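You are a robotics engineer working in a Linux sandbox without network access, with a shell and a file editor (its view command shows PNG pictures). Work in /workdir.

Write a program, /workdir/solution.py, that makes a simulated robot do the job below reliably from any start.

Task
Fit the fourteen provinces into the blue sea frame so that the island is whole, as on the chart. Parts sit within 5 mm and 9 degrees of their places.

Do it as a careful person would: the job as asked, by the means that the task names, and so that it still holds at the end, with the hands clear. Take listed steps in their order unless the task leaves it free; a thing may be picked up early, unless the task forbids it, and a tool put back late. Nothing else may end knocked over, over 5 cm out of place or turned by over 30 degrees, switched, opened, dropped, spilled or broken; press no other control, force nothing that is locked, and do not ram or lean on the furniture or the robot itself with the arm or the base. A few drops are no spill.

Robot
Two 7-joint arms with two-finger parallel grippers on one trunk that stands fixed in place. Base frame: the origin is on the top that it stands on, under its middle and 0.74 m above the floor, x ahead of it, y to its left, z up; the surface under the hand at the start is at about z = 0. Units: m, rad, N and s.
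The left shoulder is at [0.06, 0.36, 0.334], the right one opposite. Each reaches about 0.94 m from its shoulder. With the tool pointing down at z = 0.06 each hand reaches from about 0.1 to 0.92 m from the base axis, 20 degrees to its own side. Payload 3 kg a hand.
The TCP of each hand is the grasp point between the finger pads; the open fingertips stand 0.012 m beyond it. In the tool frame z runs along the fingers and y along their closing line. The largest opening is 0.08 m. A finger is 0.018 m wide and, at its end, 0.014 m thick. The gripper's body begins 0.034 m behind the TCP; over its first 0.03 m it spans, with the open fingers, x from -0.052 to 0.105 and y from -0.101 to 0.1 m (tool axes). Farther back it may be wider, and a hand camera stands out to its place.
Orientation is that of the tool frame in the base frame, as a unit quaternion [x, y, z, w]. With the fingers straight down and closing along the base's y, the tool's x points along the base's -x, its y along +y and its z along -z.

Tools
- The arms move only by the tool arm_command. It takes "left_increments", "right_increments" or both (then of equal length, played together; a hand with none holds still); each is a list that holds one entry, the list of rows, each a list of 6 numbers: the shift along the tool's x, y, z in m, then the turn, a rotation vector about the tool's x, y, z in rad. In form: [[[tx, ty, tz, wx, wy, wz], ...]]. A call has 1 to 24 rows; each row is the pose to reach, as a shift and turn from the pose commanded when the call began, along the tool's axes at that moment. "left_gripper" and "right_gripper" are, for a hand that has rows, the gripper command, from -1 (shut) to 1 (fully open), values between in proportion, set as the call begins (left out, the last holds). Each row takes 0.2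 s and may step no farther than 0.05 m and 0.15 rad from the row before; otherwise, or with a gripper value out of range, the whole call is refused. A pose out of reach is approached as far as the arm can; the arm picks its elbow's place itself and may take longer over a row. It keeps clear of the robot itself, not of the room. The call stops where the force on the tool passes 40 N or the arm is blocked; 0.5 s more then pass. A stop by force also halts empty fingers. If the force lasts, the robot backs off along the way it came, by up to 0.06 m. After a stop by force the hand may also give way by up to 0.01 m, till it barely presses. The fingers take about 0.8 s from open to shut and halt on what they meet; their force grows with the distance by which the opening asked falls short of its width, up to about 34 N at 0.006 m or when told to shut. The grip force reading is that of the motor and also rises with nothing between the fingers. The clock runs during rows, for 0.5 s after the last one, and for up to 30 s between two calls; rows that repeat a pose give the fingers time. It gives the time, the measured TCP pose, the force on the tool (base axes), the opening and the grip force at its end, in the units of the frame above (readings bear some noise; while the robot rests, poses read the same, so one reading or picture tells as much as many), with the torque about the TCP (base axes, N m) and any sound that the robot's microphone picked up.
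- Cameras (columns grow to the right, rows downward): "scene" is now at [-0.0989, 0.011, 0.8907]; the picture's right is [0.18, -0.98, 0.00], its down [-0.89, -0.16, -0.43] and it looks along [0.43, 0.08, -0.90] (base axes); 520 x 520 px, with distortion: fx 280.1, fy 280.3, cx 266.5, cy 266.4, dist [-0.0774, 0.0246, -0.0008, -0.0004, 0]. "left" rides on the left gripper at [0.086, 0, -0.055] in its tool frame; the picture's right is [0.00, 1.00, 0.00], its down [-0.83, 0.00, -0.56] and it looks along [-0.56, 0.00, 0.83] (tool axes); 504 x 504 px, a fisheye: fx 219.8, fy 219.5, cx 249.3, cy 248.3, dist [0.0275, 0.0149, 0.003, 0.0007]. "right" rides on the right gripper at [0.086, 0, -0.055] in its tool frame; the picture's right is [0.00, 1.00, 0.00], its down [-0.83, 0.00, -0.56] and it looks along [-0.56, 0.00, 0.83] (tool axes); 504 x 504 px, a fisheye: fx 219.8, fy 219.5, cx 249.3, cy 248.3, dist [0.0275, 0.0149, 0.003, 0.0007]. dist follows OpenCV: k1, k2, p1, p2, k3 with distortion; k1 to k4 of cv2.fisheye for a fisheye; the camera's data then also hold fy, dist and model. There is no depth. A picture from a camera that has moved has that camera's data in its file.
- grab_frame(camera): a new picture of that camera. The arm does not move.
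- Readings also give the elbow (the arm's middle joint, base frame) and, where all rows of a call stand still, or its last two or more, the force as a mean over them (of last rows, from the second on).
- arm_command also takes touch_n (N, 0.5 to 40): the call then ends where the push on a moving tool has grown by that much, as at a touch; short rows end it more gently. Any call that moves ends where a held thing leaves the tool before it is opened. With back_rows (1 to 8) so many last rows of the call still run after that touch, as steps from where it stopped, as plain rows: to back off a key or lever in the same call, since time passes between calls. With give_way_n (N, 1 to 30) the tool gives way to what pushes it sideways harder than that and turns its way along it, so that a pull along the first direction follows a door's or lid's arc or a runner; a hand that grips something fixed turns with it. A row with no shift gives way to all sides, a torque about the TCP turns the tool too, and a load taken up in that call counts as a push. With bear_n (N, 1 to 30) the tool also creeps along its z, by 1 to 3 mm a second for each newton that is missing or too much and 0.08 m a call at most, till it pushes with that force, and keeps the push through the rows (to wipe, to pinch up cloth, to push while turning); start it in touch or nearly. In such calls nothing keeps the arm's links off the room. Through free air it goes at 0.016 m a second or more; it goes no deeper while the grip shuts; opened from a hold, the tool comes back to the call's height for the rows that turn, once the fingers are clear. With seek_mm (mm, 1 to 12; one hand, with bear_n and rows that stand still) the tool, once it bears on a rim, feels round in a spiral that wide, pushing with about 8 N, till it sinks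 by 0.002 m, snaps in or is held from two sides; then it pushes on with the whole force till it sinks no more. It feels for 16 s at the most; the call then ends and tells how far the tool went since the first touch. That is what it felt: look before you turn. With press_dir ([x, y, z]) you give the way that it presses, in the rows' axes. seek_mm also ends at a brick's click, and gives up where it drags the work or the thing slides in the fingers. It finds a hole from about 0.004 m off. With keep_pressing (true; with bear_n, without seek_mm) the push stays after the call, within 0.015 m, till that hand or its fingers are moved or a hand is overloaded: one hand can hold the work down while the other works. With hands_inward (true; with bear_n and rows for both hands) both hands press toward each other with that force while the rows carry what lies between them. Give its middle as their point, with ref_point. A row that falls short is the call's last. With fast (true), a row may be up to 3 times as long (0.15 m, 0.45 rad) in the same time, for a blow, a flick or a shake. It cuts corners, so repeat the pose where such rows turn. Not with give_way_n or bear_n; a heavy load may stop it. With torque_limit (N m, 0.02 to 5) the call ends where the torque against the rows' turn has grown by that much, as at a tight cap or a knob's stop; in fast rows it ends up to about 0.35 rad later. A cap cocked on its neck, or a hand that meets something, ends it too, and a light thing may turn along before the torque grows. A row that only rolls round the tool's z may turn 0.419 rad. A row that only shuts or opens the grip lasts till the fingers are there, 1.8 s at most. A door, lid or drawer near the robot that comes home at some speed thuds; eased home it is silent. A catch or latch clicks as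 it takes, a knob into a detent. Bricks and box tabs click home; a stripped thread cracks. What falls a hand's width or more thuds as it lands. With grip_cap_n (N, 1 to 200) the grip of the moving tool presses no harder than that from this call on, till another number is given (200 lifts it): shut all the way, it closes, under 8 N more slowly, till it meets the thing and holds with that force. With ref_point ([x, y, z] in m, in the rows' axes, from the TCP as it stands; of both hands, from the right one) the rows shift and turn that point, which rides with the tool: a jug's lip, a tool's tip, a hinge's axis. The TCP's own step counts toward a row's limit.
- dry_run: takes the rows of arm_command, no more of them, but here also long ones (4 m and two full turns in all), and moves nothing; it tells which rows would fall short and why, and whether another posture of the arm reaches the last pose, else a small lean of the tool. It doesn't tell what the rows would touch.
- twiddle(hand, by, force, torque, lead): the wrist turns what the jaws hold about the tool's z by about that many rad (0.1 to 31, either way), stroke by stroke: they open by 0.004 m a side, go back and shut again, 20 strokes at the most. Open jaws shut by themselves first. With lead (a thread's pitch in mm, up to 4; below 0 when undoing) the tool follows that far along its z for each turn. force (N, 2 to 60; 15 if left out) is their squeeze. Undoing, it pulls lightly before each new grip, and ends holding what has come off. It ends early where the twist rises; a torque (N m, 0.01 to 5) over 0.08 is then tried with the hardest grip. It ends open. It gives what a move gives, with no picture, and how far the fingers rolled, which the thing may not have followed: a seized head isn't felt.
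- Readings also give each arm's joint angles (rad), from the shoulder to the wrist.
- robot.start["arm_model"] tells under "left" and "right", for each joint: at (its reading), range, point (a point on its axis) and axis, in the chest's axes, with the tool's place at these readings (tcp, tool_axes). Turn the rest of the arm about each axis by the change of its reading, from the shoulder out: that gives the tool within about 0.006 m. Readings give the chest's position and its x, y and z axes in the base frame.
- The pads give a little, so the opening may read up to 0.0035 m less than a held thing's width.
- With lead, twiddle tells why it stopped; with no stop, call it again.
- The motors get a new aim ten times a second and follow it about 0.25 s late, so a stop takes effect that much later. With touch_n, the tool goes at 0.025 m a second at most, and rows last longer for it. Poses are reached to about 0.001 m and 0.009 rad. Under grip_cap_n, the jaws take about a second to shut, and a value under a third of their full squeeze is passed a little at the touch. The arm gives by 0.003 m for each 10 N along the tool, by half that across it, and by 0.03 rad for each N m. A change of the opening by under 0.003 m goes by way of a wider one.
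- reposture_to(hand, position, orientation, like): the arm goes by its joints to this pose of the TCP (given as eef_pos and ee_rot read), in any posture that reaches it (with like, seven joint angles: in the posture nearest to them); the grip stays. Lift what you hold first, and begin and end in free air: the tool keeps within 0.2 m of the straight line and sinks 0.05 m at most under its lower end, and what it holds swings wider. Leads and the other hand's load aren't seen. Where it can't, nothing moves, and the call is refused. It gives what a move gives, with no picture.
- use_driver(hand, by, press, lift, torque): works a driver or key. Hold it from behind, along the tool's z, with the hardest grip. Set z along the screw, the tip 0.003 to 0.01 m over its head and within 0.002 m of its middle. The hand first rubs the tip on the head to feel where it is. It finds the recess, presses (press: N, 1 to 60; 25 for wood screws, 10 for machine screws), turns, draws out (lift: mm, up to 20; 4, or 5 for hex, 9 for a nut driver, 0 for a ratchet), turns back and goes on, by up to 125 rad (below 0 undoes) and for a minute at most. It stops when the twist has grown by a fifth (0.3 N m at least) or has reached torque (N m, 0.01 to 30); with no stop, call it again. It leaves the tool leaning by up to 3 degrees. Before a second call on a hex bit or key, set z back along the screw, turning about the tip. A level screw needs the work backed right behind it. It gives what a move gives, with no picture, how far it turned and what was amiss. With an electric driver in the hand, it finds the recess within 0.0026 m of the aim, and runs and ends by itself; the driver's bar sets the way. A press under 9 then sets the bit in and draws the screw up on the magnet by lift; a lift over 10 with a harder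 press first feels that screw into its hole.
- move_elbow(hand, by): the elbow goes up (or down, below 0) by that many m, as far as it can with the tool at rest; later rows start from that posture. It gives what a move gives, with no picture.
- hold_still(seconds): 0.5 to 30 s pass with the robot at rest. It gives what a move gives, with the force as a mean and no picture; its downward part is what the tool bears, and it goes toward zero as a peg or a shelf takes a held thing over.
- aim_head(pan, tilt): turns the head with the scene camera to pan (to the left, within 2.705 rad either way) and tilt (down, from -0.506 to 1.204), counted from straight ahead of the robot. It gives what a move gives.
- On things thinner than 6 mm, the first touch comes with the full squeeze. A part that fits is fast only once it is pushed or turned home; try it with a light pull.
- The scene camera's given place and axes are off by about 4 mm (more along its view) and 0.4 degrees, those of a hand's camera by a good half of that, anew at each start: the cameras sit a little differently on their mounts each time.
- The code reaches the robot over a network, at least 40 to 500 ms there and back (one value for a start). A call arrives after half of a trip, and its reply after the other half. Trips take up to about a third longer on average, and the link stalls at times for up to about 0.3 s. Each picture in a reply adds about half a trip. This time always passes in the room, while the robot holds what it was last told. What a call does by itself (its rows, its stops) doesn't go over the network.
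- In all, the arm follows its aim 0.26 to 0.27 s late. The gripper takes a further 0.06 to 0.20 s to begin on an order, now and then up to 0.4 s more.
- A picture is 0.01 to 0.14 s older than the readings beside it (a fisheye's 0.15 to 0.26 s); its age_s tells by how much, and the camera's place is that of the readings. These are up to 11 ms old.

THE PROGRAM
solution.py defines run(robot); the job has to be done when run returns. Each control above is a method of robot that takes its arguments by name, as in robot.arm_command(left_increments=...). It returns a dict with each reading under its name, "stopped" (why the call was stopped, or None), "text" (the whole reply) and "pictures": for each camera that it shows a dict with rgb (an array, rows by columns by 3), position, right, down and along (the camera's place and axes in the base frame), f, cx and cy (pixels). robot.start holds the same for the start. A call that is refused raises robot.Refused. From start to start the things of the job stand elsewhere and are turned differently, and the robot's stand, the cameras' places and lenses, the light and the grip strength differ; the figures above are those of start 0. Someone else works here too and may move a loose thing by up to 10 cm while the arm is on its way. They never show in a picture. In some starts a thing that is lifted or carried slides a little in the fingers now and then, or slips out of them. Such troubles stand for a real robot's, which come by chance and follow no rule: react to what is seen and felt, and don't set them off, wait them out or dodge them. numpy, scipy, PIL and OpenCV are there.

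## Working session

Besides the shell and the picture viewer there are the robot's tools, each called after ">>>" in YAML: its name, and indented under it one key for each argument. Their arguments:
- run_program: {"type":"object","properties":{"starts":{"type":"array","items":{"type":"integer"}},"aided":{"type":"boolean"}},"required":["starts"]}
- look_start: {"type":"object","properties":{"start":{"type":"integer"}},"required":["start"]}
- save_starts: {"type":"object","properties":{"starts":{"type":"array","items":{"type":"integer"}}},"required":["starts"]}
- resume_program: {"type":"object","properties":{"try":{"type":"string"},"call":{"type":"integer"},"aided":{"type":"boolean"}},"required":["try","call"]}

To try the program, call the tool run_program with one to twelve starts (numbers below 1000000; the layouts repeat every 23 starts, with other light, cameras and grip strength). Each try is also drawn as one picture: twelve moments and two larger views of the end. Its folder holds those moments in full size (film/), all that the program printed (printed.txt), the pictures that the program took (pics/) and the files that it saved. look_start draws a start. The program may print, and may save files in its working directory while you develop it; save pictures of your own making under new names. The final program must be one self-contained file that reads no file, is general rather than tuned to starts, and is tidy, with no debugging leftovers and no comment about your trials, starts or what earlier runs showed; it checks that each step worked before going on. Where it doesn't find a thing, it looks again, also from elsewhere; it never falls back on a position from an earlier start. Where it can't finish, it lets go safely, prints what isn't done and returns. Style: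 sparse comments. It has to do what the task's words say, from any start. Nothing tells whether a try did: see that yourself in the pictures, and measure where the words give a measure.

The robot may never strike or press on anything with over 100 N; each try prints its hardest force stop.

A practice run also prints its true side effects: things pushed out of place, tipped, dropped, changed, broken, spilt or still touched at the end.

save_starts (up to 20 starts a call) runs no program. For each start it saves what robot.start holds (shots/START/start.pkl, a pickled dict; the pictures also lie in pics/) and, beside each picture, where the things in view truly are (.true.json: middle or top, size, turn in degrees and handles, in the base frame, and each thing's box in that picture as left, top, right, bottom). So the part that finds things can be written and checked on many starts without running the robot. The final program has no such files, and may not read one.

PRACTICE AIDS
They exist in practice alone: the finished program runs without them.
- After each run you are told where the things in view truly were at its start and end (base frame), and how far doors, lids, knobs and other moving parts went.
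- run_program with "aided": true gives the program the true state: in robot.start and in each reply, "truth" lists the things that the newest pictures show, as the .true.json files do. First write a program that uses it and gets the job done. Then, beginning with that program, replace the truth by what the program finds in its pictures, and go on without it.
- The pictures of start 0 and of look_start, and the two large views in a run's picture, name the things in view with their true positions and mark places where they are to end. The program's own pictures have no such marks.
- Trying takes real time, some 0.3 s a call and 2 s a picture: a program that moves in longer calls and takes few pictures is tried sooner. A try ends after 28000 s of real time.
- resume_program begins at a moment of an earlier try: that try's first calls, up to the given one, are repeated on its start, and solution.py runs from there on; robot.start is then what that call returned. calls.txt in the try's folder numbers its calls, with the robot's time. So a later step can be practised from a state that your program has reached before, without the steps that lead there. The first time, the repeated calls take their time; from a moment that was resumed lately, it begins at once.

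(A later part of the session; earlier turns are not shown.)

```bash
cd /workdir && cat src/ey_over.py src/a_head.py src/fz_grips.py; cat build.sh
```

```text
def face_down_poses(piece):
    """How a piece can rest on its knob and one edge, with that edge toward -x."""
    outline = piece.outlines[0]
    for *normal, offset in ConvexHull(outline).equations:
        if np.ptp(outline[outline @ normal + offset > -0.001], axis=0).max() > 0.012:
            slope = np.arctan2(KNOB, -offset - KNOB_RADIUS)
            R = spin([0, 1, 0], np.pi - slope) @ spin(UP, -np.arctan2(normal[1], normal[0]))
            yield rigid(R, [0, 0, -offset * np.sin(slope)])


def find_face_down(views, piece, spot):
    """Finds the outline of a piece's bare back near a spot: the heading of its raised side, its pose and a score."""
    step, reach = 0.0015, 30
    xs, zs = grid(0.12 + reach * step, step), np.arange(40) * step
    edge, plain = np.zeros((2, len(zs), len(xs), len(xs)), np.float32)
    for view in views:
        light = cv2.GaussianBlur(np.log(np.maximum(view.rgb.sum(-1), 0) + 12), (0, 0), 0.7)
        contrast = np.minimum(np.hypot(*np.gradient(light)) / 0.04, 1) * view.clear
        for k, z in enumerate(zs):
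            px = view.project(np.stack(np.meshgrid(xs + spot[0], xs + spot[1], [z]), -1)[:, :, 0])
            edge[k] += view.sample(contrast, px)
            plain[k] += view.sample((1 - contrast) * view.clear * (view.labels == 0), px)

    def mean_over(volume, points):
        cells = np.int32(np.round(points / step)) + [reach, reach, 0]
        return np.mean([volume[k, j:j - 2 * reach or None, i:i - 2 * reach or None] for i, j, k in cells], 0) / len(views)
    back, results = piece.points[::3] - PLATE * UP, []
    for rest, heading in product(face_down_poses(piece), np.arange(72) * np.pi / 36):
        T = level(0, 0, 0, heading) @ rest
        scores = mean_over(edge, apply(T, back)) + mean_over(plain, apply(T, back[::2] * [0.6, 0.6, 1])) - 1
        _, score, _, (i, j) = cv2.minMaxLoc(scores)
        results.append((heading, level(spot[0] + xs[reach + i], spot[1] + xs[reach + j], 0, 0) @ T, score))
    return max(results, key=lambda result: result[2])
"""Fits the fourteen provinces of the island puzzle into the sea frame.

The hand cameras find the frame, the chart and the pieces by their outlines. Each piece is taken by its
knob, measured in the hand, and lowered into its place by touch; a piece that no single grip can bring
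there is first slid or set down where it is easier to take.
"""
from collections import namedtuple
from contextlib import suppress
from itertools import permutations, product

import cv2
import numpy as np
from scipy.optimize import minimize
from scipy.spatial import ConvexHull, Delaunay
from scipy.spatial.distance import cdist
from scipy.spatial.transform import Rotation


ALL_YAWS = np.arange(24) * np.pi / 12
FINGER_ROOM = 0.013
Grip = namedtuple('Grip', 'pose width cost')


def grip_at(yaw, lean, x, y, tips, width, cost):
    """A grip in a thing's axes; x and y count along the turned axes, tips is the height of the fingers' lowest edge."""
    height = tips + 0.012 * np.cos(lean) + 0.009 * abs(np.sin(lean))
    return Grip(rigid(hand_axes(yaw, lean), spin(UP, yaw) @ [x, y, height]), width, cost + max(3 * lean, -4.5 * lean))


def knob_grips(leans, out=0.0, tips=0.0025):
    """Out moves the tool toward the side to which it leans."""
    return [grip_at(yaw, lean, out * np.sign(lean), 0, tips, 2 * KNOB_RADIUS, 150 * out)
            for yaw in ALL_YAWS for lean in leans]


def plate_grips(piece):
    """Grips across the plate, beside the knob, where its edges are parallel enough."""
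    grips = []
    for yaw, out in product(ALL_YAWS, (0.008, 0.014, 0.02, 0.026)):
        x, y, _ = (piece.points @ spin(UP, yaw)).T
        halves = [y[np.abs(x + out + offset) < 0.0035] for offset in (-0.0055, 0.0015)]
        if min(map(len, halves)) > 4:
            ends = np.array([[half.min(), half.max()] for half in halves])
            low, high, taper = ends.min(), ends.max(), np.ptp(ends, axis=0).max()
            if taper < 0.0045 and 0.02 < high - low < 0.066:
                grips.append(grip_at(yaw, -0.45, -out, (low + high) / 2, 0.0017 - PLATE, high - low, 2 + 400 * taper))
    return grips


def rim_grips():
    """Grips on the frame's rim where it is narrowest."""
    grips = []
    for yaw in np.arange(4) * np.pi / 2:
        edge, coast = (outline @ spin(UP, yaw)[:2, :2] for outline in SEA)
        (x, inner), outer = coast[coast[:, 1].argmax()], edge[:, 1].max()
        grips += [grip_at(yaw + turn, 0, sign * x, sign * (inner + outer) / 2, TRAY - RIM + 0.002, outer - inner, 0)
                  for turn, sign in ((0, 1), (np.pi, -1))]
    return grips


# Each set is tried unless an earlier one has given a plan below its cost.
EXACT_GRIPS = [(knob_grips([0]), 2.5), (knob_grips([-0.25, 0.3]), 4.5),
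               (knob_grips([-0.25, 0.5, 0.7], 0.004), np.inf)]
ANY_GRIPS = [(grips, 5) for grips, _ in EXACT_GRIPS] + [(knob_grips([-0.45], 0.005), 5),
                                                        (knob_grips([-0.58], 0.009, 0.006), np.inf)]

#!/bin/bash
cd /workdir
if [ "$1" = final ]; then cat src/*.py | grep -v '# dbg$' | python3 dev/tidy.py > solution.py; else cat src/*.py > solution.py; fi
python3 -m py_compile solution.py && wc -l solution.py
```

```bash
cd /workdir && cat src/c_geom.py src/d_arm.py src/cz_debug.py; cut -c1-160 src/b_model.py
```

```text
UP = np.array([0.0, 0.0, 1.0])


def unit(v):
    return v / np.maximum(np.linalg.norm(v, axis=-1, keepdims=True), 1e-12)


def dot(a, b):
    return np.sum(a * b, axis=-1)


def wrap(a):
    return (a + np.pi) % (2 * np.pi) - np.pi


def spin(axis, angle):
    k = np.cross(np.eye(3), axis)
    a = np.asarray(angle, float)[..., None, None]
    return np.eye(3) + np.sin(a) * k + (1 - np.cos(a)) * (k @ k)


def angle_about(axis, a, b):
    return np.arctan2(dot(axis, np.cross(a, b)), dot(a, b))


def hand_axes(yaw, lean=0.0):
    """Fingers down; a positive lean raises the camera's side."""
    return spin(UP, yaw) @ np.diag([-1.0, 1.0, -1.0]) @ spin([0, 1, 0], lean)


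def rigid(R, p):
    T = np.eye(4)
    T[:3, :3], T[:3, 3] = R, p
    return T


def level(x, y, z, yaw):
    return rigid(spin(UP, yaw), [x, y, z])


def nudge(v):
    return rigid(Rotation.from_rotvec(v[3:]).as_matrix(), v[:3])


def turn_of(R):
    return Rotation.from_matrix(R).as_rotvec()


def raised(T, dz):
    return rigid(T[:3, :3], T[:3, 3] + dz * UP)


def apply(T, points):
    return points @ T[:3, :3].T + T[:3, 3]


def yaw_of(T):
    return np.arctan2(T[1, 0] - T[0, 1], T[0, 0] + T[1, 1])


def tilt_of(T):
    return np.arccos(min(T[2, 2], 1.0))


def apart(A, B):
    """Distance and angle between two poses."""
    return np.linalg.norm(A[:3, 3] - B[:3, 3]), np.linalg.norm(turn_of(A[:3, :3].T @ B[:3, :3]))


inv = np.linalg.inv


# The right arm, stretched upward, as rods (link, end, end, radius) in mm from its foot.
ARM_RODS = [
    (0, (7, 7, 0), (7, 7, 180), 70), (0, (0, -22, -5), (0, 22, -5), 58), (0, (-50, 0, 40), (-100, 0, 10), 74),
    (1, (0, 0, 170), (0, 0, 200), 56), (1, (0, -15, 230), (0, -72, 334), 56), (1, (0, -36, 334), (0, 0, 334), 56),
    (2, (0, 36, 334), (0, 72, 334), 56), (2, (0, 60, 365), (0, 10, 446), 56), (2, (0, 0, 480), (0, 0, 520), 56),
    (3, (0, 0, 555), (82, 56, 650), 57), (4, (82, 0, 650), (82, -56, 650), 57), (4, (55, -40, 685), (0, 0, 750), 57),
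    (5, (0, 0, 785), (0, 0, 825), 57), (5, (0, 55, 865), (0, 85, 990), 40), (5, (0, 80, 1034), (0, 40, 1034), 50),
    (6, (0, 0, 1034), (-44, 0, 1034), 48), (6, (-88, 0, 995), (-88, 0, 1060), 46),
    (7, (-88, 0, 1085), (-88, 0, 1100), 45)]
# The hand, in mm along the tool's axes; the fingers come last.
HAND_RODS = [
    ((0, -77, -58), (0, 77, -58), 25), ((0, -77, -82), (0, 77, -82), 26), ((0, -65, -118), (0, 65, -118), 28),
    ((-10, 90, -46), (10, 90, -46), 12), ((-10, -90, -46), (10, -90, -46), 12),
    ((-40, -5, -55), (-40, 5, -55), 13), ((-40, -5, -71), (-40, 5, -71), 13),
    ((88, 0, -66), (88, 0, -66), 19), ((40, 0, -90), (65, 0, -78), 10)]
FINGER_RODS = [((0, 23, -1), (0, 35, -24), 11), ((0, -23, -1), (0, -35, -24), 11)]
MAST_RODS = [((0, 0, 10), (0, 0, 70), 36), ((-15, 0, 110), (-150, 0, 850), 30), ((-110, 0, 900), (-110, 0, 900), 90)]
BODY_MARGIN, CHART_MARGIN, CRUISE_FLOOR = 0.03, 0.02, 0.043


def beads(a, b, radius):
    count = int(np.ceil(np.linalg.norm(np.subtract(b, a)) / (0.8 * radius))) + 1
    return np.c_[np.linspace(a, b, count), np.full(count, radius)] / 1000


MAST = np.vstack([beads(*rod) for rod in MAST_RODS])


def on_frame(frame, points, margin=0.0):
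    return (np.abs(apply(inv(frame), points)[..., :2]) < FRAME_HALF + margin).all(-1)


class Room:
    """What the arms have to keep clear of, as far as it has been seen."""

    def __init__(self):
        self.chart, self.frame, self.span, self.knobs = None, None, None, np.zeros((0, 3))
        self.wall = 0.68

    def floor(self, p):
        return 0.006 + (RIM if self.frame is None else np.where(on_frame(self.frame, p, 0.025), RIM, PLATE))

    def distance(self, p):
        if self.chart is None:
            return np.minimum(p[..., 2] - CHART_HEIGHT + np.maximum(0.4 - p[..., 0], 0), self.wall + 0.05 - p[..., 0])
        x, y, z = np.moveaxis(apply(inv(self.chart), p), -1, 0)
        face = np.maximum(-y * np.sin(CHART_LEAN) + z * np.cos(CHART_LEAN), z - CHART_HEIGHT)
        side = np.abs(x) - CHART_HALF_WIDTH
        # Beside the pieces, the chart's row of the table may hold other tall things.
        if self.span is not None:
            side = np.minimum(side, np.minimum(p[..., 1] - self.span[0], self.span[1] - p[..., 1]))
        wedge = np.hypot(np.maximum(face, 0), np.maximum(side, 0)) + np.minimum(np.maximum(face, side), 0)
        return np.minimum(wedge, self.wall + CHART_MARGIN - p[..., 0] - 0.1 * z)


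class Chain:
    """Kinematics and clearances of one arm."""

    def __init__(self, model, chest, room):
        axis = unit(np.array(model['axis'], float))
        point = np.array(model['point']) + chest
        tcp, tool = np.array(model['tcp']) + chest, np.array(model['tool_axes']).T
        for i in range(7):
            back = spin(axis[i], -model['at'][i])
            axis[i + 1:] = axis[i + 1:] @ back.T
            point[i + 1:] = (point[i + 1:] - point[i]) @ back.T + point[i]
            tcp, tool = back @ (tcp - point[i]) + point[i], back @ tool
        self.axis, self.point, self.tcp, self.tool = np.round(axis), point, tcp, np.round(tool)
        self.low, self.high = np.array(model['range']).T + [[0.025], [-0.025]]
        self.foot = point[0] * [1, 1, 0]
        self.outward = np.sign(self.foot[1])
        self.room, self.others, self.rng = room, MAST, np.random.default_rng(0)
        parts = [(k, beads(*rod) * [1, -self.outward, 1, 1] + [*self.foot, 0]) for k, *rod in ARM_RODS]
        parts += [(k, beads(*rod) + [*tcp, 0]) for k, rods in ((7, HAND_RODS), (8, FINGER_RODS)) for rod in rods]
        self.link = np.concatenate([[k] * len(b) for k, b in parts])
        shape = np.vstack([b for _, b in parts])
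        self.centre, self.radius = shape[:, :3], shape[:, 3]

    def links(self, q):
        R, t = [np.broadcast_to(np.eye(3), q.shape[:-1] + (3, 3))], [np.zeros(q.shape[:-1] + (3,))]
        for i in range(7):
            turned = R[-1] @ spin(self.axis[i], q[..., i])
            t.append(t[-1] + (R[-1] - turned) @ self.point[i])
            R.append(turned)
        return R, t

    def forward(self, q):
        R, t = self.links(q)
        return R[7] @ self.tool, R[7] @ self.tcp + t[7]

    def balls(self, q):
        R, t = self.links(q)
        return np.concatenate([self.centre[self.link == k] @ np.swapaxes(R[min(k, 7)], -1, -2)
                               + t[min(k, 7)][..., None, :] for k in range(9)], -2)

    def slack(self, q, floor=None):
        """Room to spare for each posture; with floor, the fingers too must stay above that height."""
        if len(q) > 400:
            return np.concatenate([self.slack(q[i:i + 400], floor) for i in range(0, len(q), 400)])
        balls, r = self.balls(q), self.radius
        far, wrist, trunk, body = self.link >= 3, self.link >= 5, self.link <= 2, (self.link >= 5) & (self.link < 8)
        a, b = balls[:, wrist], balls[:, trunk]
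        squares = dot(a, a)[:, :, None] + dot(b, b)[:, None] - 2 * a @ np.swapaxes(b, 1, 2)
        own = (np.sqrt(np.maximum(squares, 0)) - r[trunk]).min(2) - r[wrist]
        rest = (cdist(balls[:, far].reshape(-1, 3), self.others[:, :3]) - self.others[:, 3]).min(1)
        height = balls[..., 2] - r
        gaps = [own - BODY_MARGIN, rest.reshape(len(q), -1) - r[far] - BODY_MARGIN,
                self.room.distance(balls[:, far]) - r[far] - CHART_MARGIN,
                balls[:, far, 0] - r[far] + 0.3, height[:, far & (self.link < 7)] - 0.07,
                3 * (height[:, body] - self.room.floor(balls[:, body]) if floor is None else height[:, wrist] - floor),
                np.minimum(q - self.low, self.high - q) / 4]
        if len(self.room.knobs):
            near = cdist(balls[:, body].reshape(-1, 3), self.room.knobs).min(1)
            gaps.append(3 * (near.reshape(len(q), -1) - r[body] - 0.013))
        return np.min([g.min(1) for g in gaps], 0)

    def postures(self, R, p, swings):
        """The arm's postures (..., swing, 8, 7) for tool poses, nan where there is none.

        A swing turns the wrist about the tool's axis, away from the line to the arm's foot.
        """
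        inward = np.einsum('...ij,...i->...j', R, (self.foot - p) * [1, 1, 0])
        q7 = wrap(-self.axis[6, 2] * np.arctan2(inward[..., 1], inward[..., 0])[..., None] + swings)
        link6 = (R @ self.tool.T)[..., None, :, :] @ spin(self.axis[6], -q7)
        a6, a7 = link6[..., 1], link6[..., 2]
        span = (p - self.point[0])[..., None, :] + link6 @ (self.point[4] - self.tcp)
        upper, fore = self.point[3] - self.point[0], self.point[4] - self.point[3]
        bend = (dot(span, span) - upper @ upper - fore @ fore) / (2 * np.linalg.norm(upper) * np.linalg.norm(fore))
        found = []
        with np.errstate(invalid='ignore'):
            q4 = np.arccos(bend) + angle_about(self.axis[3], fore, upper)
            rise = (spin(self.axis[3], -q4) @ upper + fore)[..., 2]
            flat = span - a6 * dot(span, a6)[..., None]
            off = np.arccos(rise / np.linalg.norm(flat, axis=-1))[..., None]
            for side in (1, -1):
                a5 = unit(flat) * np.cos(off) + side * np.cross(a6, unit(flat)) * np.sin(off)
                a4 = unit(np.cross(span, a5))
                a3 = a5 * np.cos(q4)[..., None] - np.cross(a4, a5) * np.sin(q4)[..., None]
                for a2 in (unit(np.cross(UP, a3)), unit(np.cross(a3, UP))):
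                    q = np.stack([np.arctan2(-a2[..., 0], a2[..., 1]), angle_about(a2, UP, a3), angle_about(a3, a2, a4),
                                  q4, angle_about(a5, a4, a6), angle_about(a6, a5, a7)], -1) * self.axis[:6].sum(1)
                    found += [np.concatenate([q, last[..., None]], -1) for last in (q7, q7 - 2 * np.pi)]
            q = np.stack(found, -2)
            q[~((q > self.low) & (q < self.high)).all(-1) | (np.abs(q[..., 2]) > 2.0)] = np.nan
        return q

    def settle(self, q, T, rows=slice(None)):
        """The posture nearest to q that has the tool at a pose, in the given rows of the pose's error."""
        for _ in range(12):
            turns, shifts = self.links(q)
            now = turns[7] @ self.tcp + shifts[7]
            error = np.r_[T[:3, 3] - now, turn_of(T[:3, :3] @ (turns[7] @ self.tool).T)][rows]
            if np.abs(error).max() < 1e-4:
                return q
            axes = np.array([turns[i] @ self.axis[i] for i in range(7)])
            pivots = np.array([turns[i] @ self.point[i] + shifts[i] for i in range(7)])
            ease = np.clip(np.minimum(q - self.low, self.high - q) / 0.15, 0.05, 1)
            J = np.hstack([np.cross(axes, now - pivots), axes]).T[rows] * ease
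            q = q + ease * (J.T @ np.linalg.solve(J @ J.T + 1e-6 * np.eye(len(J)), error))
        return None

    def at(self, q):
        return rigid(*self.forward(q))

    def hover(self, q, low, high, least):
        """From a posture at a low pose, one at a high pose from which the way down is clear; else None."""
        over = self.settle(q, high)
        back = None if over is None else self.settle(over, low)
        return over if back is not None and self.slack(np.array([over, back])).min() > least else None

    def levelled(self, q, load, height):
        """A posture near q with the tool at a height, and with the load, if there is one, level."""
        T = self.at(q)
        if load is not None:
            T = level(0, 0, 0, yaw_of(T @ load)) @ inv(load)
        return self.settle(q, rigid(T[:3, :3], height * UP), [2] if load is None else [2, 3, 4])

    def leg(self, a, b, load, depth=4):
        """Postures after a up to b, between which straight joint moves keep the tool's height; or None."""
        middle, height = (a + b) / 2, (self.at(a)[2, 3] + self.at(b)[2, 3]) / 2
        T = self.at(middle)
        sag = height - T[2, 3]
        steady = load is None or sag > -0.012 and tilt_of(T @ load) < 0.12
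        kept = steady and sag < 0.004 + 0.15 * max(height - 0.09, 0)
        if kept and np.abs(b - a)[:6].max() < 1.0:
            return [b]
        middle = self.levelled(middle, load, height) if not kept else middle
        if middle is None or depth == 0:
            return None
        halves = self.leg(a, middle, load, depth - 1), self.leg(middle, b, load, depth - 1)
        return halves[0] + halves[1] if all(halves) else None

    def route(self, start, goal, load, tries):
        """Postures from start to goal with clear straight joint moves between them, or None."""
        floor = CRUISE_FLOOR + (0 if load is None else PLATE)
        least = min(0.004, self.slack(np.array([start, goal]), floor).min() - 0.003)

        def clear(a, b):
            path = self.leg(a, b, load) or []
            steps = [np.linspace(p, q, int(np.abs(q - p).max() / 0.04) + 2) for p, q in zip([a] + path, path)]
            return path if path and self.slack(np.vstack(steps), floor).min() >= least else None
        if path := clear(start, goal):
            return path
        low = np.maximum(np.minimum(start, goal) - 0.9, self.low)
        high = np.minimum(np.maximum(start, goal) + 0.9, self.high)
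        trees = [[[start]], [[goal]]]
        for turn in range(tries):
            aim, tips = self.rng.uniform(low, high), []
            for tree, stride in ((trees[turn % 2], 0.6), (trees[1 - turn % 2], np.inf)):
                branch = min(tree, key=lambda b: np.linalg.norm(b[-1] - aim))
                aim = branch[-1] + (aim - branch[-1]) * min(1, stride / np.linalg.norm(aim - branch[-1]))
                if load is not None and not tips:
                    aim = self.levelled(aim, load, self.at(start)[2, 3])
                if aim is None or not clear(branch[-1], aim):
                    break
                tips.append(branch + [aim])
                tree.append(tips[-1])
            if len(tips) == 2:
                stops, path = tips[turn % 2][1:] + tips[1 - turn % 2][-2::-1], [start]
                while stops:
                    for k in range(len(stops), 0, -1):
                        if part := clear(path[-1], stops[k - 1]):
                            break
                    path, stops = path + (part or stops[:1]), stops[k:]
                return path[1:]
        return None

import pickle, time  # dbg
np.set_printoptions(precision=3, suppress=True, linewidth=200)  # dbg
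LOG, TAG, CLOCK, JOB, OUT = [], [('start',)], [], [], [None]  # dbg
def note(*a): print('%5.0f' % max([h.reply['clock'] for h in CLOCK] + [0]), *a, file=OUT[0], flush=True)  # dbg
def off(A, B): D = inv(A) @ B; return '[%.2f %.2f %.2f | %.2f %.2f %.2f]' % (*(D[:3, 3] * 1000), *np.degrees(turn_of(D[:3, :3])))  # dbg
# The puzzle as the chart draws it, in tenths of a mm from the middle of the frame: the coast, and for each
# province its name, knob and outline, in the order that gives each the most room.
COAST = (-1224, -2, -1175, 151, -1083, 260, -957, 333, -828, 383, -738, 429, -695, 492, -678, 602, -656, 709, -583,
    811, -455, 860, -300, 853, -132, 815, 44, 785, 218, 788, 542, 856, 709, 856, 836, 807, 920, 718, 1016, 524, 1075,
    442, 1146, 361, 1211, 262, 1245, 146, 1251, -4, 1244, -188, 1249, -403, 1231, -518, 1159, -615, 1021, -669, 842,
    -672, 520, -623, 417, -639, 222, -783, 51, -845, -142, -861, -285, -830, -409, -777, -517, -739, -641, -723, -790,
    -718, -969, -697, -1110, -641, -1203, -546, -1244, -425, -1250, -296, -1244, -163)
PROVINCES = [
    ('south-east teal', (1024, -352), (839, -90, 805, -221, 859, -373, 798, -507, 832, -614, 830, -655, 1016, -653,
     1149, -601, 1217, -508, 1232, -399, 1227, -191, 1232, -42, 1067, -52, 984, -125)),
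    ('eastern purple', (604, -330), (498, -26, 422, -126, 375, -232, 297, -331, 397, -388, 440, -522, 446, -618, 519,
     -606, 813, -646, 817, -613, 783, -507, 844, -373, 790, -221, 825, -87, 750, -80, 667, -12)),
    ('eastern green', (936, 175), (994, 515, 881, 433, 754, 404, 704, 347, 640, 244, 658, 143, 677, -2, 755, -66, 839,
     -74, 980, -109, 1059, -38, 1235, -27, 1229, 143, 1194, 258, 1134, 348)),
    ('southern red', (149, -553), (-127, -349, -80, -498, -52, -622, -83, -705, 2, -831, 44, -830, 210, -770, 429,
     -611, 427, -527, 384, -396, 285, -341, 222, -314, 137, -314, 4, -380)),
    ('north-east pink', (633, 618), (295, 640, 365, 493, 478, 492, 589, 365, 691, 355, 748, 417, 874, 447, 992, 534,
     906, 709, 826, 795, 702, 841, 585, 840, 335, 797)),
    ('inland yellow', (396, 204), (69, 255, 128, 130, 306, 3, 414, -115, 492, -13, 663, 1, 628, 251, 686, 343, 585,
     351, 471, 478, 369, 479, 173, 362, 165, 320)),
    ('inland teal', (85, -98), (-63, 191, -72, 97, -125, 3, -209, -83, -147, -155, -110, -222, -132, -332, 2, -365,
     132, -300, 220, -298, 285, -320, 364, -225, 407, -126, 299, -10, 207, 59, 119, 117, 57, 248)),
    ('northern green', (42, 544), (-176, 804, -186, 640, -226, 520, -190, 422, -145, 388, -109, 271, -66, 202, 148,
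     320, 165, 380, 263, 428, 349, 489, 278, 638, 317, 791, 220, 770, 42, 768)),
    ('north-west yellow', (-442, 594), (-735, 403, -667, 342, -571, 337, -494, 413, -355, 385, -205, 420, -242, 520,
     -200, 645, -191, 811, -295, 837, -452, 845, -574, 798, -643, 701, -683, 481)),
    ('inland red', (-371, 180), (-689, 190, -647, 105, -581, 29, -475, -28, -383, -27, -313, -6, -225, -72, -138, 11,
     -89, 92, -78, 190, -123, 261, -159, 380, -198, 407, -357, 371, -490, 399, -567, 321, -664, 328)),
    ('southern orange', (-314, -614), (-671, -705, -499, -725, -271, -817, -137, -846, -15, -834, -99, -706, -67,
     -623, -93, -501, -144, -343, -241, -388, -325, -459, -492, -437, -621, -516, -602, -628)),
    ('western purple', (-438, -233), (-696, -78, -706, -177, -652, -273, -658, -420, -624, -502, -496, -423, -329,
     -446, -248, -377, -146, -330, -124, -224, -159, -162, -232, -85, -317, -20, -396, -42, -486, -41, -588, 16)),
    ('western orange', (-917, 58), (-1228, -178, -1133, -218, -970, -157, -823, -216, -720, -174, -709, -71, -600, 23,
     -706, 175, -677, 334, -752, 401, -958, 314, -1072, 247, -1161, 143, -1209, -8)),
    ('south-west pink', (-921, -438), (-1229, -192, -1235, -298, -1228, -420, -1190, -538, -1102, -628, -964, -682,
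     -793, -702, -686, -705, -617, -624, -633, -513, -672, -424, -666, -274, -716, -186, -821, -231, -970, -171,
     -1132, -233))]
FRAME_HALF = np.array([0.1395, 0.0995])
PLATE, TRAY, RIM, KNOB, KNOB_RADIUS, PIECE_RADIUS = 0.008, 0.011, 0.018, 0.019, 0.007, 0.041
CHART_HALF_WIDTH, CHART_DEPTH, CHART_HEIGHT, CHART_LEAN = 0.21, 0.195, 0.27, np.radians(60)
CHART_SCALE, CHART_MIDDLE = 1.307, 0.144
# Logarithms of red and of blue over green, less those of the bare wood.
TINTS = {'wood': (0, 0), 'grey': (-0.24, 0.33), 'sea': (-0.64, 0.5), 'yellow': (-0.07, -0.39),
         'green': (-0.47, -0.15), 'pink': (0.11, 0.4), 'orange': (0.19, -0.29), 'purple': (0.04, 0.68),
         'red': (0.47, 0.15), 'teal': (-0.73, 0.24)}
COLOURS = list(TINTS)
```

```bash
cd /workdir && cat src/e_vision.py src/f_hand.py
```

```text
def solve(residuals, spread, leeway=0.3):
    """Robust least squares on errors in pixels; each unknown is drawn toward zero within its spread."""
    spread = np.asarray(spread, float)
    x, free = np.zeros(len(spread)), np.flatnonzero(spread)
    for scale in [*np.geomspace(leeway, 0.3, 3), 0.3, 0.3]:
        r = residuals(x)
        J = np.array([(residuals(x + 1e-6 * e) - r) / 1e-6 for e in np.eye(len(x))[free]])
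        w, pull = 1 / (scale ** 2 + r ** 2), 1 / spread[free] ** 2
        x[free] -= np.linalg.solve(J * w @ J.T + np.diag(pull), J @ (w * r) + pull * x[free])
    return x


def corners(tenths):
    return np.reshape(tenths, (-1, 2)) / 1e4


def grid(half, step):
    count = int(round(half / step))
    return np.arange(-count, count + 1) * step


def mask_of(polygons, xs, ys):
    image = np.zeros((len(ys), len(xs)), np.uint8)
    cv2.fillPoly(image, [np.round(16 * (p - [xs[0], ys[0]]) / (xs[1] - xs[0])).astype(np.int32) for p in polygons],
                 1, shift=4)
    return image


class Shape:
    """A flat painted face; the paint lies to the left of its outlines."""

    def __init__(self, colour, outlines, step, band):
        self.colour, self.outlines, self.step = COLOURS.index(colour), outlines, step
        points, tangents = [], []
        for outline in outlines:
            for a, b in zip(outline, np.roll(outline, -1, 0)):
                count = max(1, int(np.linalg.norm(b - a) / step) - 1)
                points += [(a + b) / 2 + unit(b - a) * step * (k - (count - 1) / 2) for k in range(count)]
                tangents += [unit(b - a)] * count
        self.points, self.tangents = (np.c_[v, np.zeros(len(v))] for v in (points, tangents))
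        self.river = np.zeros(len(points), bool)
        self.half = np.ceil((np.abs(np.vstack(outlines)).max(0) + band) / step) * step
        fine = mask_of(outlines, *(grid(h, step / 4) for h in self.half))
        inside, outside = (cv2.distanceTransform(m, cv2.DIST_L2, 5)[::4, ::4] * step / 4 for m in (fine, 1 - fine))
        inside, outside = ((d > 0) & (d < band) for d in (inside, outside))
        self.template = np.float32(inside / inside.sum() - outside / outside.sum()) / 2


class Piece(Shape):
    """Its pose is that of the foot of its knob, on the painted face; home and seat are in the frame's axes."""

    def __init__(self, name, knob, outline):
        super().__init__(name.split()[-1], [corners(outline) - corners(knob)], 0.0012, 0.0045)
        self.name, self.home = name, level(*corners(knob)[0], TRAY + PLATE - RIM, 0)
        self.pose, self.trust, self.seat, self.failed, self.detours = None, 0, None, [], 0
        # A river that runs along an edge counts as paint.
        self.river = (name == 'inland red') & (self.points[:, 1] < 0.3 * self.points[:, 0] - 0.008)


SEA = [FRAME_HALF * [[-1, -1], [1, -1], [1, 1], [-1, 1]], corners(COAST)]
FRAME = Shape('sea', SEA, 0.004, 0.012)
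CHART = Shape('sea', [outline * CHART_SCALE for outline in SEA], 0.006, 0.018)
CHART_FACE = rigid(spin([1, 0, 0], CHART_LEAN), [0, 0, 0]) @ level(0, CHART_MIDDLE, 0, 0)


class View:
    """A picture of a hand's camera."""

    def __init__(self, picture, gap, tool):
        self.given = rigid(np.array([picture['right'], picture['down'], picture['along']]).T, picture['position'])
        self.focal, self.centre = np.array([picture['f'], picture['fy']]), np.array([picture['cx'], picture['cy']])
        self.bend, self.tool = np.r_[np.array(picture['dist'])[::-1], 1], tool
        self.correct(np.zeros(9))
        rgb = np.float32(picture['rgb'])
        # The pictures' colour is less sharp than their brightness; edges are true only where both are alike.
        grey = cv2.cvtColor(rgb, cv2.COLOR_RGB2GRAY)
        self.rgb = rgb + (cv2.GaussianBlur(grey, (0, 0), 1.0) - grey)[..., None]
        self.clear = self.unhidden(gap)
        tint = np.log(np.maximum(self.rgb, 0) + 4)
        tint = tint[..., ::2] - tint[..., 1:2]
        wood = np.array([0.3, -0.48])
        for width in (0.25, 0.15, 0.1):
            like = self.clear & (np.linalg.norm(tint - wood, axis=-1) < width)
            if like.any():
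                wood = np.median(tint[like], 0)
        self.wood = unit(np.exp([wood[0], 0, wood[1]]))
        self.labels = cdist((tint - wood).reshape(-1, 2), list(TINTS.values())).argmin(1).reshape(grey.shape)

    def correct(self, errors):
        """Allows for the errors of the mount (six), of the focal length and of the picture's centre."""
        self.errors, self.pose = errors, self.given @ nudge(errors[:6])
        self.eye = self.pose[:3, 3]
        return self

    def project(self, points):
        x, y, z = np.moveaxis((points - self.eye) @ self.pose[:3, :3], -1, 0)
        r = np.hypot(x, y) + 1e-9
        angle = np.minimum(np.arctan2(r, z), 1.6)
        scale = angle * np.polyval(self.bend, angle ** 2) / r * (1 + self.errors[6])
        return np.stack([x * scale, y * scale], -1) * self.focal + self.centre + self.errors[7:]

    def unhidden(self, gap):
        """Where neither the lens's rim nor the hand is in the way."""
        height, width = self.rgb.shape[:2]
        y, x = np.mgrid[:height, :width] - self.centre[::-1, None, None]
        clear = np.uint8((np.hypot(x, y) < 0.485 * width) & (y < 142 - 0.0007 * x ** 2))
        for side in (1, -1):
            for half, inner, outer, ends in ((0.0105, -0.001, 0.0155, (0.013, -0.011)),
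                                             (0.013, 0.004, 0.031, (-0.009, -0.04))):
                box = [(a, side * (gap / 2 + b), c) for a in (-half, half) for b in (inner, outer) for c in ends]
                cv2.fillConvexPoly(clear, cv2.convexHull(np.int32(self.project(apply(self.tool, np.array(box))))), 0)
        return cv2.erode(clear, np.ones((5, 5), np.uint8)) > 0

    def sample(self, image, px):
        return cv2.remap(np.float32(image), np.float32(px), None, cv2.INTER_LINEAR)

    def match(self, shape, planes, span):
        """The best fit of a shape's colour among poses, each shifted by up to span in its plane, and its score."""
        paint = np.float32(np.where(self.labels == shape.colour, 1, -1) * self.clear)
        xs, ys = (grid(h + s, shape.step) for h, s in zip(shape.half, np.broadcast_to(span, 2)))
        flat = np.stack(np.meshgrid(xs, ys, [0.0]), -1)[:, :, 0]
        found, best = None, -1
        for T in planes:
            scores = cv2.matchTemplate(self.sample(paint, self.project(apply(T, flat))), shape.template, cv2.TM_CCORR)
            _, score, _, (i, j) = cv2.minMaxLoc(scores)
            if score > best:
                found, best = T @ level(xs[i] + shape.half[0], ys[j] + shape.half[1], 0, 0), score
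        return found, best

    def edges(self, shape, T, reach):
        """Where the paint ends near the outline: its points, their pixels and normals, and how many are in sight."""
        px = self.project(apply(T, shape.points))
        along = unit(self.project(apply(T, shape.points + 1e-4 * shape.tangents)) - px)
        out = along[:, ::-1] * [-1, 1]
        seen = self.sample(self.clear, px[None])[0] > 0.99
        if isinstance(shape, Piece):
            ray = apply(inv(T), self.eye) - shape.points
            for height in np.linspace(0, KNOB, 5):
                seen &= np.linalg.norm((shape.points + ray * height / ray[:, 2:])[:, :2], axis=1) > KNOB_RADIUS + 0.002
        steps = grid(reach + 4, 0.5)
        line = px[:, None] + out[:, None] * steps[:, None]
        tinge = sum(self.sample(self.rgb, line + k * along[:, None]) for k in (-1, 0, 1)) / 3
        tinge -= (tinge @ self.wood)[..., None] * self.wood
        red, blue = list(TINTS.values())[shape.colour]
        paint = self.wood * np.exp([red, 0, blue])
        amount = tinge @ unit(paint - (paint @ self.wood) * self.wood)
        amount[shape.river] = np.linalg.norm(tinge[shape.river], axis=-1)
        at = np.argmax((amount[:, :-6] - amount[:, 6:])[:, 5:-5], 1) + 8
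        near = np.arange(len(px))[:, None], at[:, None] + np.arange(-7, 8)
        high, low = amount[near][:, :3].mean(1), amount[near][:, -3:].mean(1)
        shift = 0.5 * ((amount[near][:, 3:-3] - low[:, None]) / np.maximum(high - low, 1e-6)[:, None] - 0.5).sum(1)
        good = seen & (np.abs(low + 3) < 0.55 * high + 3) & (high - low > 6) & (np.abs(shift) < 0.8)
        return shape.points[good], (px + out * (steps[at] + shift)[:, None])[good], out[good], seen.sum()

    def misfit(self, T, edges):
        return dot(self.project(apply(T, edges[0])) - edges[1], edges[2])

    def level_by(self, shape, T):
        """Corrects the camera's height and tilt by a level shape of known height near T; returns that shape's pose."""
        axes = level(*apply(inv(T), self.eye), 0)
        seen = fit([self], shape, T, [0.01, 0.01, 0.0007, 0.002, 0.002, 0.2], axes, (3, 2))[0]
        D = inv(T @ axes) @ seen @ axes
        T = T @ axes @ level(*D[:2, 3], 0, yaw_of(D)) @ inv(axes)
        self.pose = T @ inv(seen) @ self.pose
        self.eye = self.pose[:3, 3]
        return T

    def spots(self, colour, height):
        """The middles of the patches of a colour that have about a piece's size, if they lie at that height."""
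        xs = grid(min(1.5 * (self.eye[2] - height) + 0.1, 0.5), 0.003)
        flat = np.stack(np.meshgrid(xs + self.eye[0], xs + self.eye[1], [height]), -1)[:, :, 0]
        paint = self.sample((self.labels == colour) & self.clear, self.project(flat)) > 0.5
        _, _, stats, middles = cv2.connectedComponentsWithStats(cv2.dilate(np.uint8(paint), np.ones((2, 2), np.uint8)))
        return [flat[0, 0] + 0.003 * np.r_[m - 0.5, 0] for m, s in zip(middles, stats) if 100 < s[4] < 800]


FLAT, LOOSE = np.array([0.01, 0.01, 0, 0, 0, 0.2]), np.array([0.005, 0.005, 0.003, 0.1, 0.1, 0.1])


def fit(views, shape, T, spread=FLAT, axes=np.eye(4), reaches=(5, 3, 2)):
    """Refines a pose on the outline; also gives the share of the outline in sight that agrees with it."""
    def pose(y):
        return T @ axes @ nudge(y) @ inv(axes)
    x = np.zeros(6)
    for reach in reaches:
        found = [view.edges(shape, pose(x), reach) for view in views]

        def misfits(y):
            return np.concatenate([view.misfit(pose(y), edges) for view, edges in zip(views, found)])
        x = solve(misfits, spread, max(reach - 5, 0.3))
    return pose(x), np.sum(np.abs(misfits(x)) < 0.6) / max(sum(edges[3] for edges in found), 40)


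def turned(T, half, step):
    return [T @ level(0, 0, 0, angle) for angle in grid(half, step)]


def find_frame(view):
    T, score = view.match(FRAME, turned(level(*view.eye[:2], RIM, 0), np.pi, 0.15), 0.35)
    T, score = view.match(FRAME, turned(T, 0.12, 0.03), 0.02)
    return fit([view], FRAME, T)[0] if score > 0.6 else None


def find_chart(view):
    planes = [level(x, view.eye[1], 0, -np.pi / 2) @ CHART_FACE for x in np.arange(0.35, 0.75, 0.02)]
    T, score = view.match(CHART, planes, (0.4, 0))
    for scale in (1, 0.4):
        feet = turned(T @ inv(CHART_FACE), 0.12 * scale, 0.03 * scale)
        planes = [foot @ level(0, y, 0, 0) @ CHART_FACE for foot in feet for y in scale * grid(0.012, 0.004)]
        T, score = view.match(CHART, planes, (0.018, 0))
    return T @ inv(CHART_FACE), score


def find_aslant(view, piece, T):
    """The pose of a piece near T that may lie on top of others, its score and its share."""
    ray, slopes = (view.eye - T[:3, 3]) / (view.eye[2] - T[2, 3]), np.arange(8) * np.pi / 4
    tilts = [np.eye(3)] + [spin([np.cos(a), np.sin(a), 0], tilt) for a in slopes for tilt in (0.2, 0.45)]
    planes = [rigid(tilt @ spin(UP, yaw_of(T) + turn), T[:3, 3] + ray * (height - T[2, 3]))
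              for height in PLATE + np.arange(4) * 0.009 for tilt in tilts for turn in grid(0.1, 0.1)]
    T, score = view.match(piece, planes, 0.015)
    T, share = fit([view], piece, T, LOOSE)
    return T, score, share


def recognise(view, kinds, spot):
    """Which of some pieces lies at a spot: the piece, its pose and the trust in both, 0 if it is none of them."""
    results = []
    for piece in kinds:
        T, score = view.match(piece, turned(level(*spot, 0), np.pi, 0.12), 0.012)
        results.append((score, piece, T))
    score, piece, T = max(results, key=lambda result: result[0])
    T, share = fit([view], piece, T)
    return piece, T, score * share if share > 0.65 and score > 0.42 else 0


def calibrate(views, T):
    """The errors of a camera and the frame's pose from several views of the frame, and the share that agrees."""
    poses = [fit([view], FRAME, view.match(FRAME, turned(T, 0.8, 0.04), 0.13)[0], LOOSE, reaches=(12, 8, 5, 3))[0]
             for view in views]
    T = level(*poses[-1][:2, 3], RIM, yaw_of(poses[-1]))
    spread = [0.003] * 3 + [0.008] * 3 + [0.003, 0.5, 0.5, *FLAT] + ([3e-5] * 3 + [2e-4] * 3) * len(views)

    def misfits(y):
        return np.concatenate([view.correct(y[:9] + np.r_[own, 0, 0, 0]).misfit(T @ nudge(y[9:15]), edges)
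                               for view, own, edges in zip(views, y[15:].reshape(-1, 6), found)])
    for reach in (3, 2):
        found = [view.edges(FRAME, pose, reach) for view, pose in zip(views, poses)]
        x = solve(misfits, spread, 10)
        share = np.sum(np.abs(misfits(x)) < 0.6) / max(sum(edges[3] for edges in found), 40)
        poses = [T @ nudge(x[9:15])] * len(views)
    return x[:9], poses[0], share



PARK = np.array([-1.57, -0.4, 0, 2.3, 0, 1.24, 0])
CAMERA = np.array([0.086, 0, -0.055])
SWINGS = np.array([0, 0.12, -0.12, 0.35, -0.35, 0.7, -0.7, 1.1, -1.1, 1.6, -1.6, 2.2, -2.2, 2.7, -2.7, np.pi])


class Blocked(Exception):
    """A step did not go as it should."""


class Hand(Chain):
    """An arm with its gripper and camera; load is the pose of the held piece in the tool's axes."""

    def __init__(self, robot, side, room):
        super().__init__(robot.start['arm_model'][side], np.array(robot.start['chest position']), room)
        self.robot, self.side, self.mate = robot, side, None
        self.errors, self.calibrated, self.load = np.zeros(9), False, None
        self.read(robot.start)
        self.opening = self.gap

    def read(self, reply):
        self.q, self.force, self.torque, position = (np.array(reply[f'{self.side}_{name}'])
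                                                     for name in ('joint angles', 'wrist_force', 'torque', 'eef_pos'))
        self.pose = rigid(Rotation.from_quat(reply[f'{self.side}_ee_rot']).as_matrix(), position)
        self.gap, self.stopped = reply[f'{self.side}_finger_gap'], reply.get('stopped')
        self.reply = reply  # dbg
        if self.stopped and 'as was asked' not in self.stopped: note('STOP', self.side, self.pose[:3, 3], self.gap, self.stopped)  # dbg
        if 'sound' in reply.get('text', '') or 'heard' in reply.get('text', ''): note('SOUND', [l for l in reply['text'].split('\n') if 'sound' in l or 'heard' in l])  # dbg

    def holds(self):
        return self.load is not None and self.gap > 0.007

    def mind(self, q):
        """Keeps clear of the other arm in that posture."""
        self.others = np.vstack([MAST, np.c_[self.mate.balls(q), self.mate.radius]])

    def move(self, T, step=0.02, **options):
        """A straight move of the tool; returns whether it ran to its end."""
        D = inv(self.pose) @ T
        shift, turn = D[:3, 3], turn_of(D[:3, :3])
        count = min(int(max(np.linalg.norm(shift) / step, np.linalg.norm(turn) / 0.12)) + 1, 24)
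        options[f'{self.side}_increments'] = [[(np.r_[shift, turn] * (k + 1) / count).tolist() for k in range(count)]]
        self.read(self.robot.arm_command(**options))
        return not self.stopped

    def fingers(self, opening):
        if opening != self.opening:
            self.opening = opening
            self.move(self.pose, **{f'{self.side}_gripper': opening / 0.04 - 1})

    def rise(self, height):
        if self.pose[2, 3] < height:
            self.move(raised(self.pose, height - self.pose[2, 3]))

    def assume(self, q, T=None):
        """A move by the joints."""
        T = self.at(q) if T is None else T
        try:
            self.read(self.robot.reposture_to(hand=self.side, position=T[:3, 3].tolist(), like=q.tolist(),
                                              orientation=Rotation.from_matrix(T[:3, :3]).as_quat().tolist()))
        except self.robot.Refused as refusal:
            note('REFUSED', self.side, T[:3, 3], self.q, q, self.slack(np.array([self.q, q])), refusal)  # dbg
            raise Blocked(f'the {self.side} arm cannot get there: {refusal}')
        if np.abs(self.q - q).max() > 0.4: note('OTHER', self.side, q, self.q, self.slack(np.array([q, self.q])))  # dbg
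        if self.stopped or apart(self.pose, T)[0] > 0.01:
            raise Blocked(f'the {self.side} arm did not arrive: {self.stopped}')

    def posture_at(self, T, least=-0.012):
        q = self.settle(self.q, T)
        if q is None or self.slack(q[None])[0] < least:
            raise Blocked(f'the {self.side} arm has no room')
        return q

    def shift(self, T):
        """A short move by the joints, which is more exact than one by rows."""
        self.assume(self.posture_at(T), T)

    def put(self, T):
        """Brings the load to a pose close by; returns by how much it stays above it."""
        self.shift(T @ inv(self.load))
        return (self.pose @ self.load)[2, 3] - T[2, 3]

    def travel(self, goal):
        self.mind(self.mate.q)
        for _ in range(4):
            path = self.route(self.q, goal, self.load, 400)
            if path is None:
                break
            for k, q in enumerate(path, 1):
                before = self.q
                try:
                    self.assume(q)
                except Blocked:
                    if self.stopped and 'force' in self.stopped:
                        self.assume(before)
                    raise
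                if k == len(path):
                    return
                if np.abs(np.subtract(*self.balls(np.array([self.q, q]))))[self.link >= 3].max() > 0.05:
                    break
        raise Blocked(f'no clear way for the {self.side} arm')

    def park(self):
        if np.abs(self.q - PARK).max() > 0.3:
            self.travel(PARK)

    def look(self):
        self.read(self.robot.hold_still(seconds=0.5))
        reply = self.robot.grab_frame(camera=self.side)
        picture = reply['pictures'][self.side]
        LOG.append(dict(pic=picture, gap=self.gap, tool=self.pose, errors=self.errors, side=self.side, load=self.load, q=self.q, tag=TAG[0], frame=JOB[0].frame, clock=self.reply['clock'], truth=reply.get('truth')))  # dbg
        return View(picture, self.gap, self.pose).correct(self.errors)

    def choices(self, poses, floor=None, least=0.0):
        """For each pose of the tool, its clear postures and their costs."""
        poses = np.array(poses)
        q = self.postures(poses[:, :3, :3], poses[:, :3, 3], SWINGS).reshape(len(poses), -1, 7)
        owner, column = np.nonzero(~np.isnan(q[..., 0]))
        q = q[owner, column]
        slack = self.slack(q, floor) if len(q) else np.zeros(0)
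        cost = (0.25 * np.abs(q[:, 2]) + 0.3 * np.abs(q[:, 4]) + 2 * np.maximum(0.5 - q[:, 5], 0)
                + 2 * np.maximum(0.7 - q[:, 3], 0) + 2.5 * np.exp(-np.maximum(slack, -0.01) / 0.008))
        return [(q[mine], cost[mine]) for mine in ((owner == k) & (slack > least) for k in range(len(poses)))]

    def effort(self, a, b):
        return np.abs(a - b) @ [0.3, 0.3, 0.3, 0.3, 0.3, 0.3, 0.12]

    def vantage(self, point, height, yaws):
        """The best posture, and its cost, that has a point in the camera's view from about that height."""
        poses, extra = [], []
        for pull in (0, 0.1, 0.2, -0.08):
            for yaw in yaws:
                R = hand_axes(yaw, 0.25)
                eye = (point + pull * unit((self.foot - point) * [1, 1, 0])
                       + (height + max(pull, 0) / 2) * (UP - 0.25 * spin(UP, yaw)[:, 0]))
                poses.append(rigid(R, eye - R @ CAMERA))
                extra.append(12 * abs(pull))
        self.mind(PARK)
        options = [(cost + more + self.effort(q, self.q), q)
                   for choice, more in zip(self.choices(poses, CRUISE_FLOOR, 0.006), extra) for q, cost in zip(*choice)]
        return min(options, key=lambda option: option[0], default=(np.inf, None))
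```

```bash
cd /workdir && cat dev/t42.py dev/t35.py dev/sabotage.txt dev/chk.py; ls; ls tries 2>/dev/null | tail -30
```

```text
exec(open('/workdir/dev/t35.py').read().rsplit('if __name__',1)[0])
for p in PIECES: print(p.name,[int(np.degrees(np.pi-tilt_of(T))) for T in face_down_poses(p)],[int(1e3*np.ptp(apply(T,p.points)[:,1])) for T in face_down_poses(p)],'top %.3f'%max(apply(T,p.points-PLATE*UP)[:,2].max() for T in face_down_poses(p)),'%.3f'%max(np.linalg.norm(apply(T,p.points-PLATE*UP)[:,:2],axis=1).max() for T in face_down_poses(p)))
p=[p for p in PIECES if p.name=='western purple'][0]; ims=[]
for a,b in ((431,434),(597,605),(697,707)):
    vs=[view_of(glob.glob(f'runs/023_start92015/pics/{n}_*.png')[0]) for n in (a,b)]
    t=time.time(); h,T,s=find_face_down(vs,p,[.328,.341]); print(a,b,'%.0f'%np.degrees(h),T[:3,3],'%.0f'%np.degrees(tilt_of(T)),'%.2f'%s,'%.1fs'%(time.time()-t))
    if a<600:
      for v in vs:
        im=cv2.resize(np.clip(v.rgb,0,255).astype(np.uint8),None,fx=2,fy=2); draw(v,im,p,T@level(0,0,-PLATE,0),2); px=np.int32(v.project(T[None,:3,3])[0]*2)
        ims.append(im[px[1]-130:px[1]+130,px[0]-130:px[0]+130])
Image.fromarray(np.hstack(ims)).save('dev/lost.png')
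exec(open('/workdir/dev/lib.py').read())
import glob,json
from PIL import Image
def view_of(f,gap=0.027):
    j=json.load(open(f[:-4]+'.json')); j['rgb']=np.array(Image.open(f).convert('RGB'))
    C=rigid(np.array([j['right'],j['down'],j['along']]).T,j['position'])
    mount=rigid(np.array([[0,1,0],[-0.829,0,-0.559],[-0.559,0,0.829]]).T,CAMERA)
    return View(j,gap,C@inv(mount))
if __name__=='__main__':
  A=level(.337,-.01,RIM,-np.pi/2); B=level(.277,-.023,RIM,np.radians(-89))
  for f in sorted(glob.glob('runs/022_start131/pics/*.png'))[3:]:
    v=view_of(f); a=v.match(FRAME,[A],0.008)[1]; b=v.match(FRAME,[B],0.008)[1]
    if max(a,b)>0.25: print(f.split('/')[-1][:-4],'A' if a>b else 'B','z%.2f'%v.tool[2,3],end=' | ')
DROPS = {'eastern purple': (0.0, -0.16), 'southern red': (0.0, -0.035), 'north-east pink': (0.06, 0.025), 'inland teal': (0.0, 0.0), 'north-west yellow': (0.02, -0.01), 'southern orange': (0.06, 0.04), 'western orange': (0.0, 0.0), 'south-west pink': (0.01, 0.01)}  # dbg
def sabotage(job, hand, piece):  # dbg
    if piece.name in DROPS:  # dbg
        T = raised(job.frame @ piece.home @ level(*DROPS.pop(piece.name), 0, 0.3), CARRY - TRAY)  # dbg
        with suppress(Blocked): hand.put(T)  # dbg
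        note('SABOTAGE', piece.name, (hand.pose @ hand.load)[:3, 3]); hand.fingers(0.03); hand.fingers(0)  # dbg
        raise Blocked('let go on purpose')  # dbg
# usage: chk.py "fx fy fyaw; x y yaw; ..." (14 pieces in the order of the truth list; mm, degrees)
exec(open('/workdir/dev/lib.py').read())
ORDER=['north-west yellow','northern green','north-east pink','western orange','western purple','inland red','inland teal','inland yellow','eastern green','south-west pink','southern orange','southern red','eastern purple','south-east teal']
for arg in sys.argv[1:]:
    rows=[list(map(float,r.split())) for r in arg.split(';')]
    F=level(rows[0][0]/1e3,rows[0][1]/1e3,0,np.radians(rows[0][2])); got=[];want=[]
    for n,r in zip(ORDER,rows[1:]):
        p=[p for p in PIECES if p.name==n][0]; o=p.outlines[0]; mid=(o.max(0)+o.min(0))/2
        want.append(apply(F@p.home,np.r_[mid,0])[:2]*1e3); got.append(r[:2])
    d=(np.array(got)-want)@F[:2,:2]
    print('worst %.1f mm'%np.linalg.norm(d,axis=1).max(),' '.join('%.1f,%.1f'%tuple(v) for v in d))
__pycache__
build.sh
dev
pics
runs
shots
solution.py
src
src_v1
start0
```

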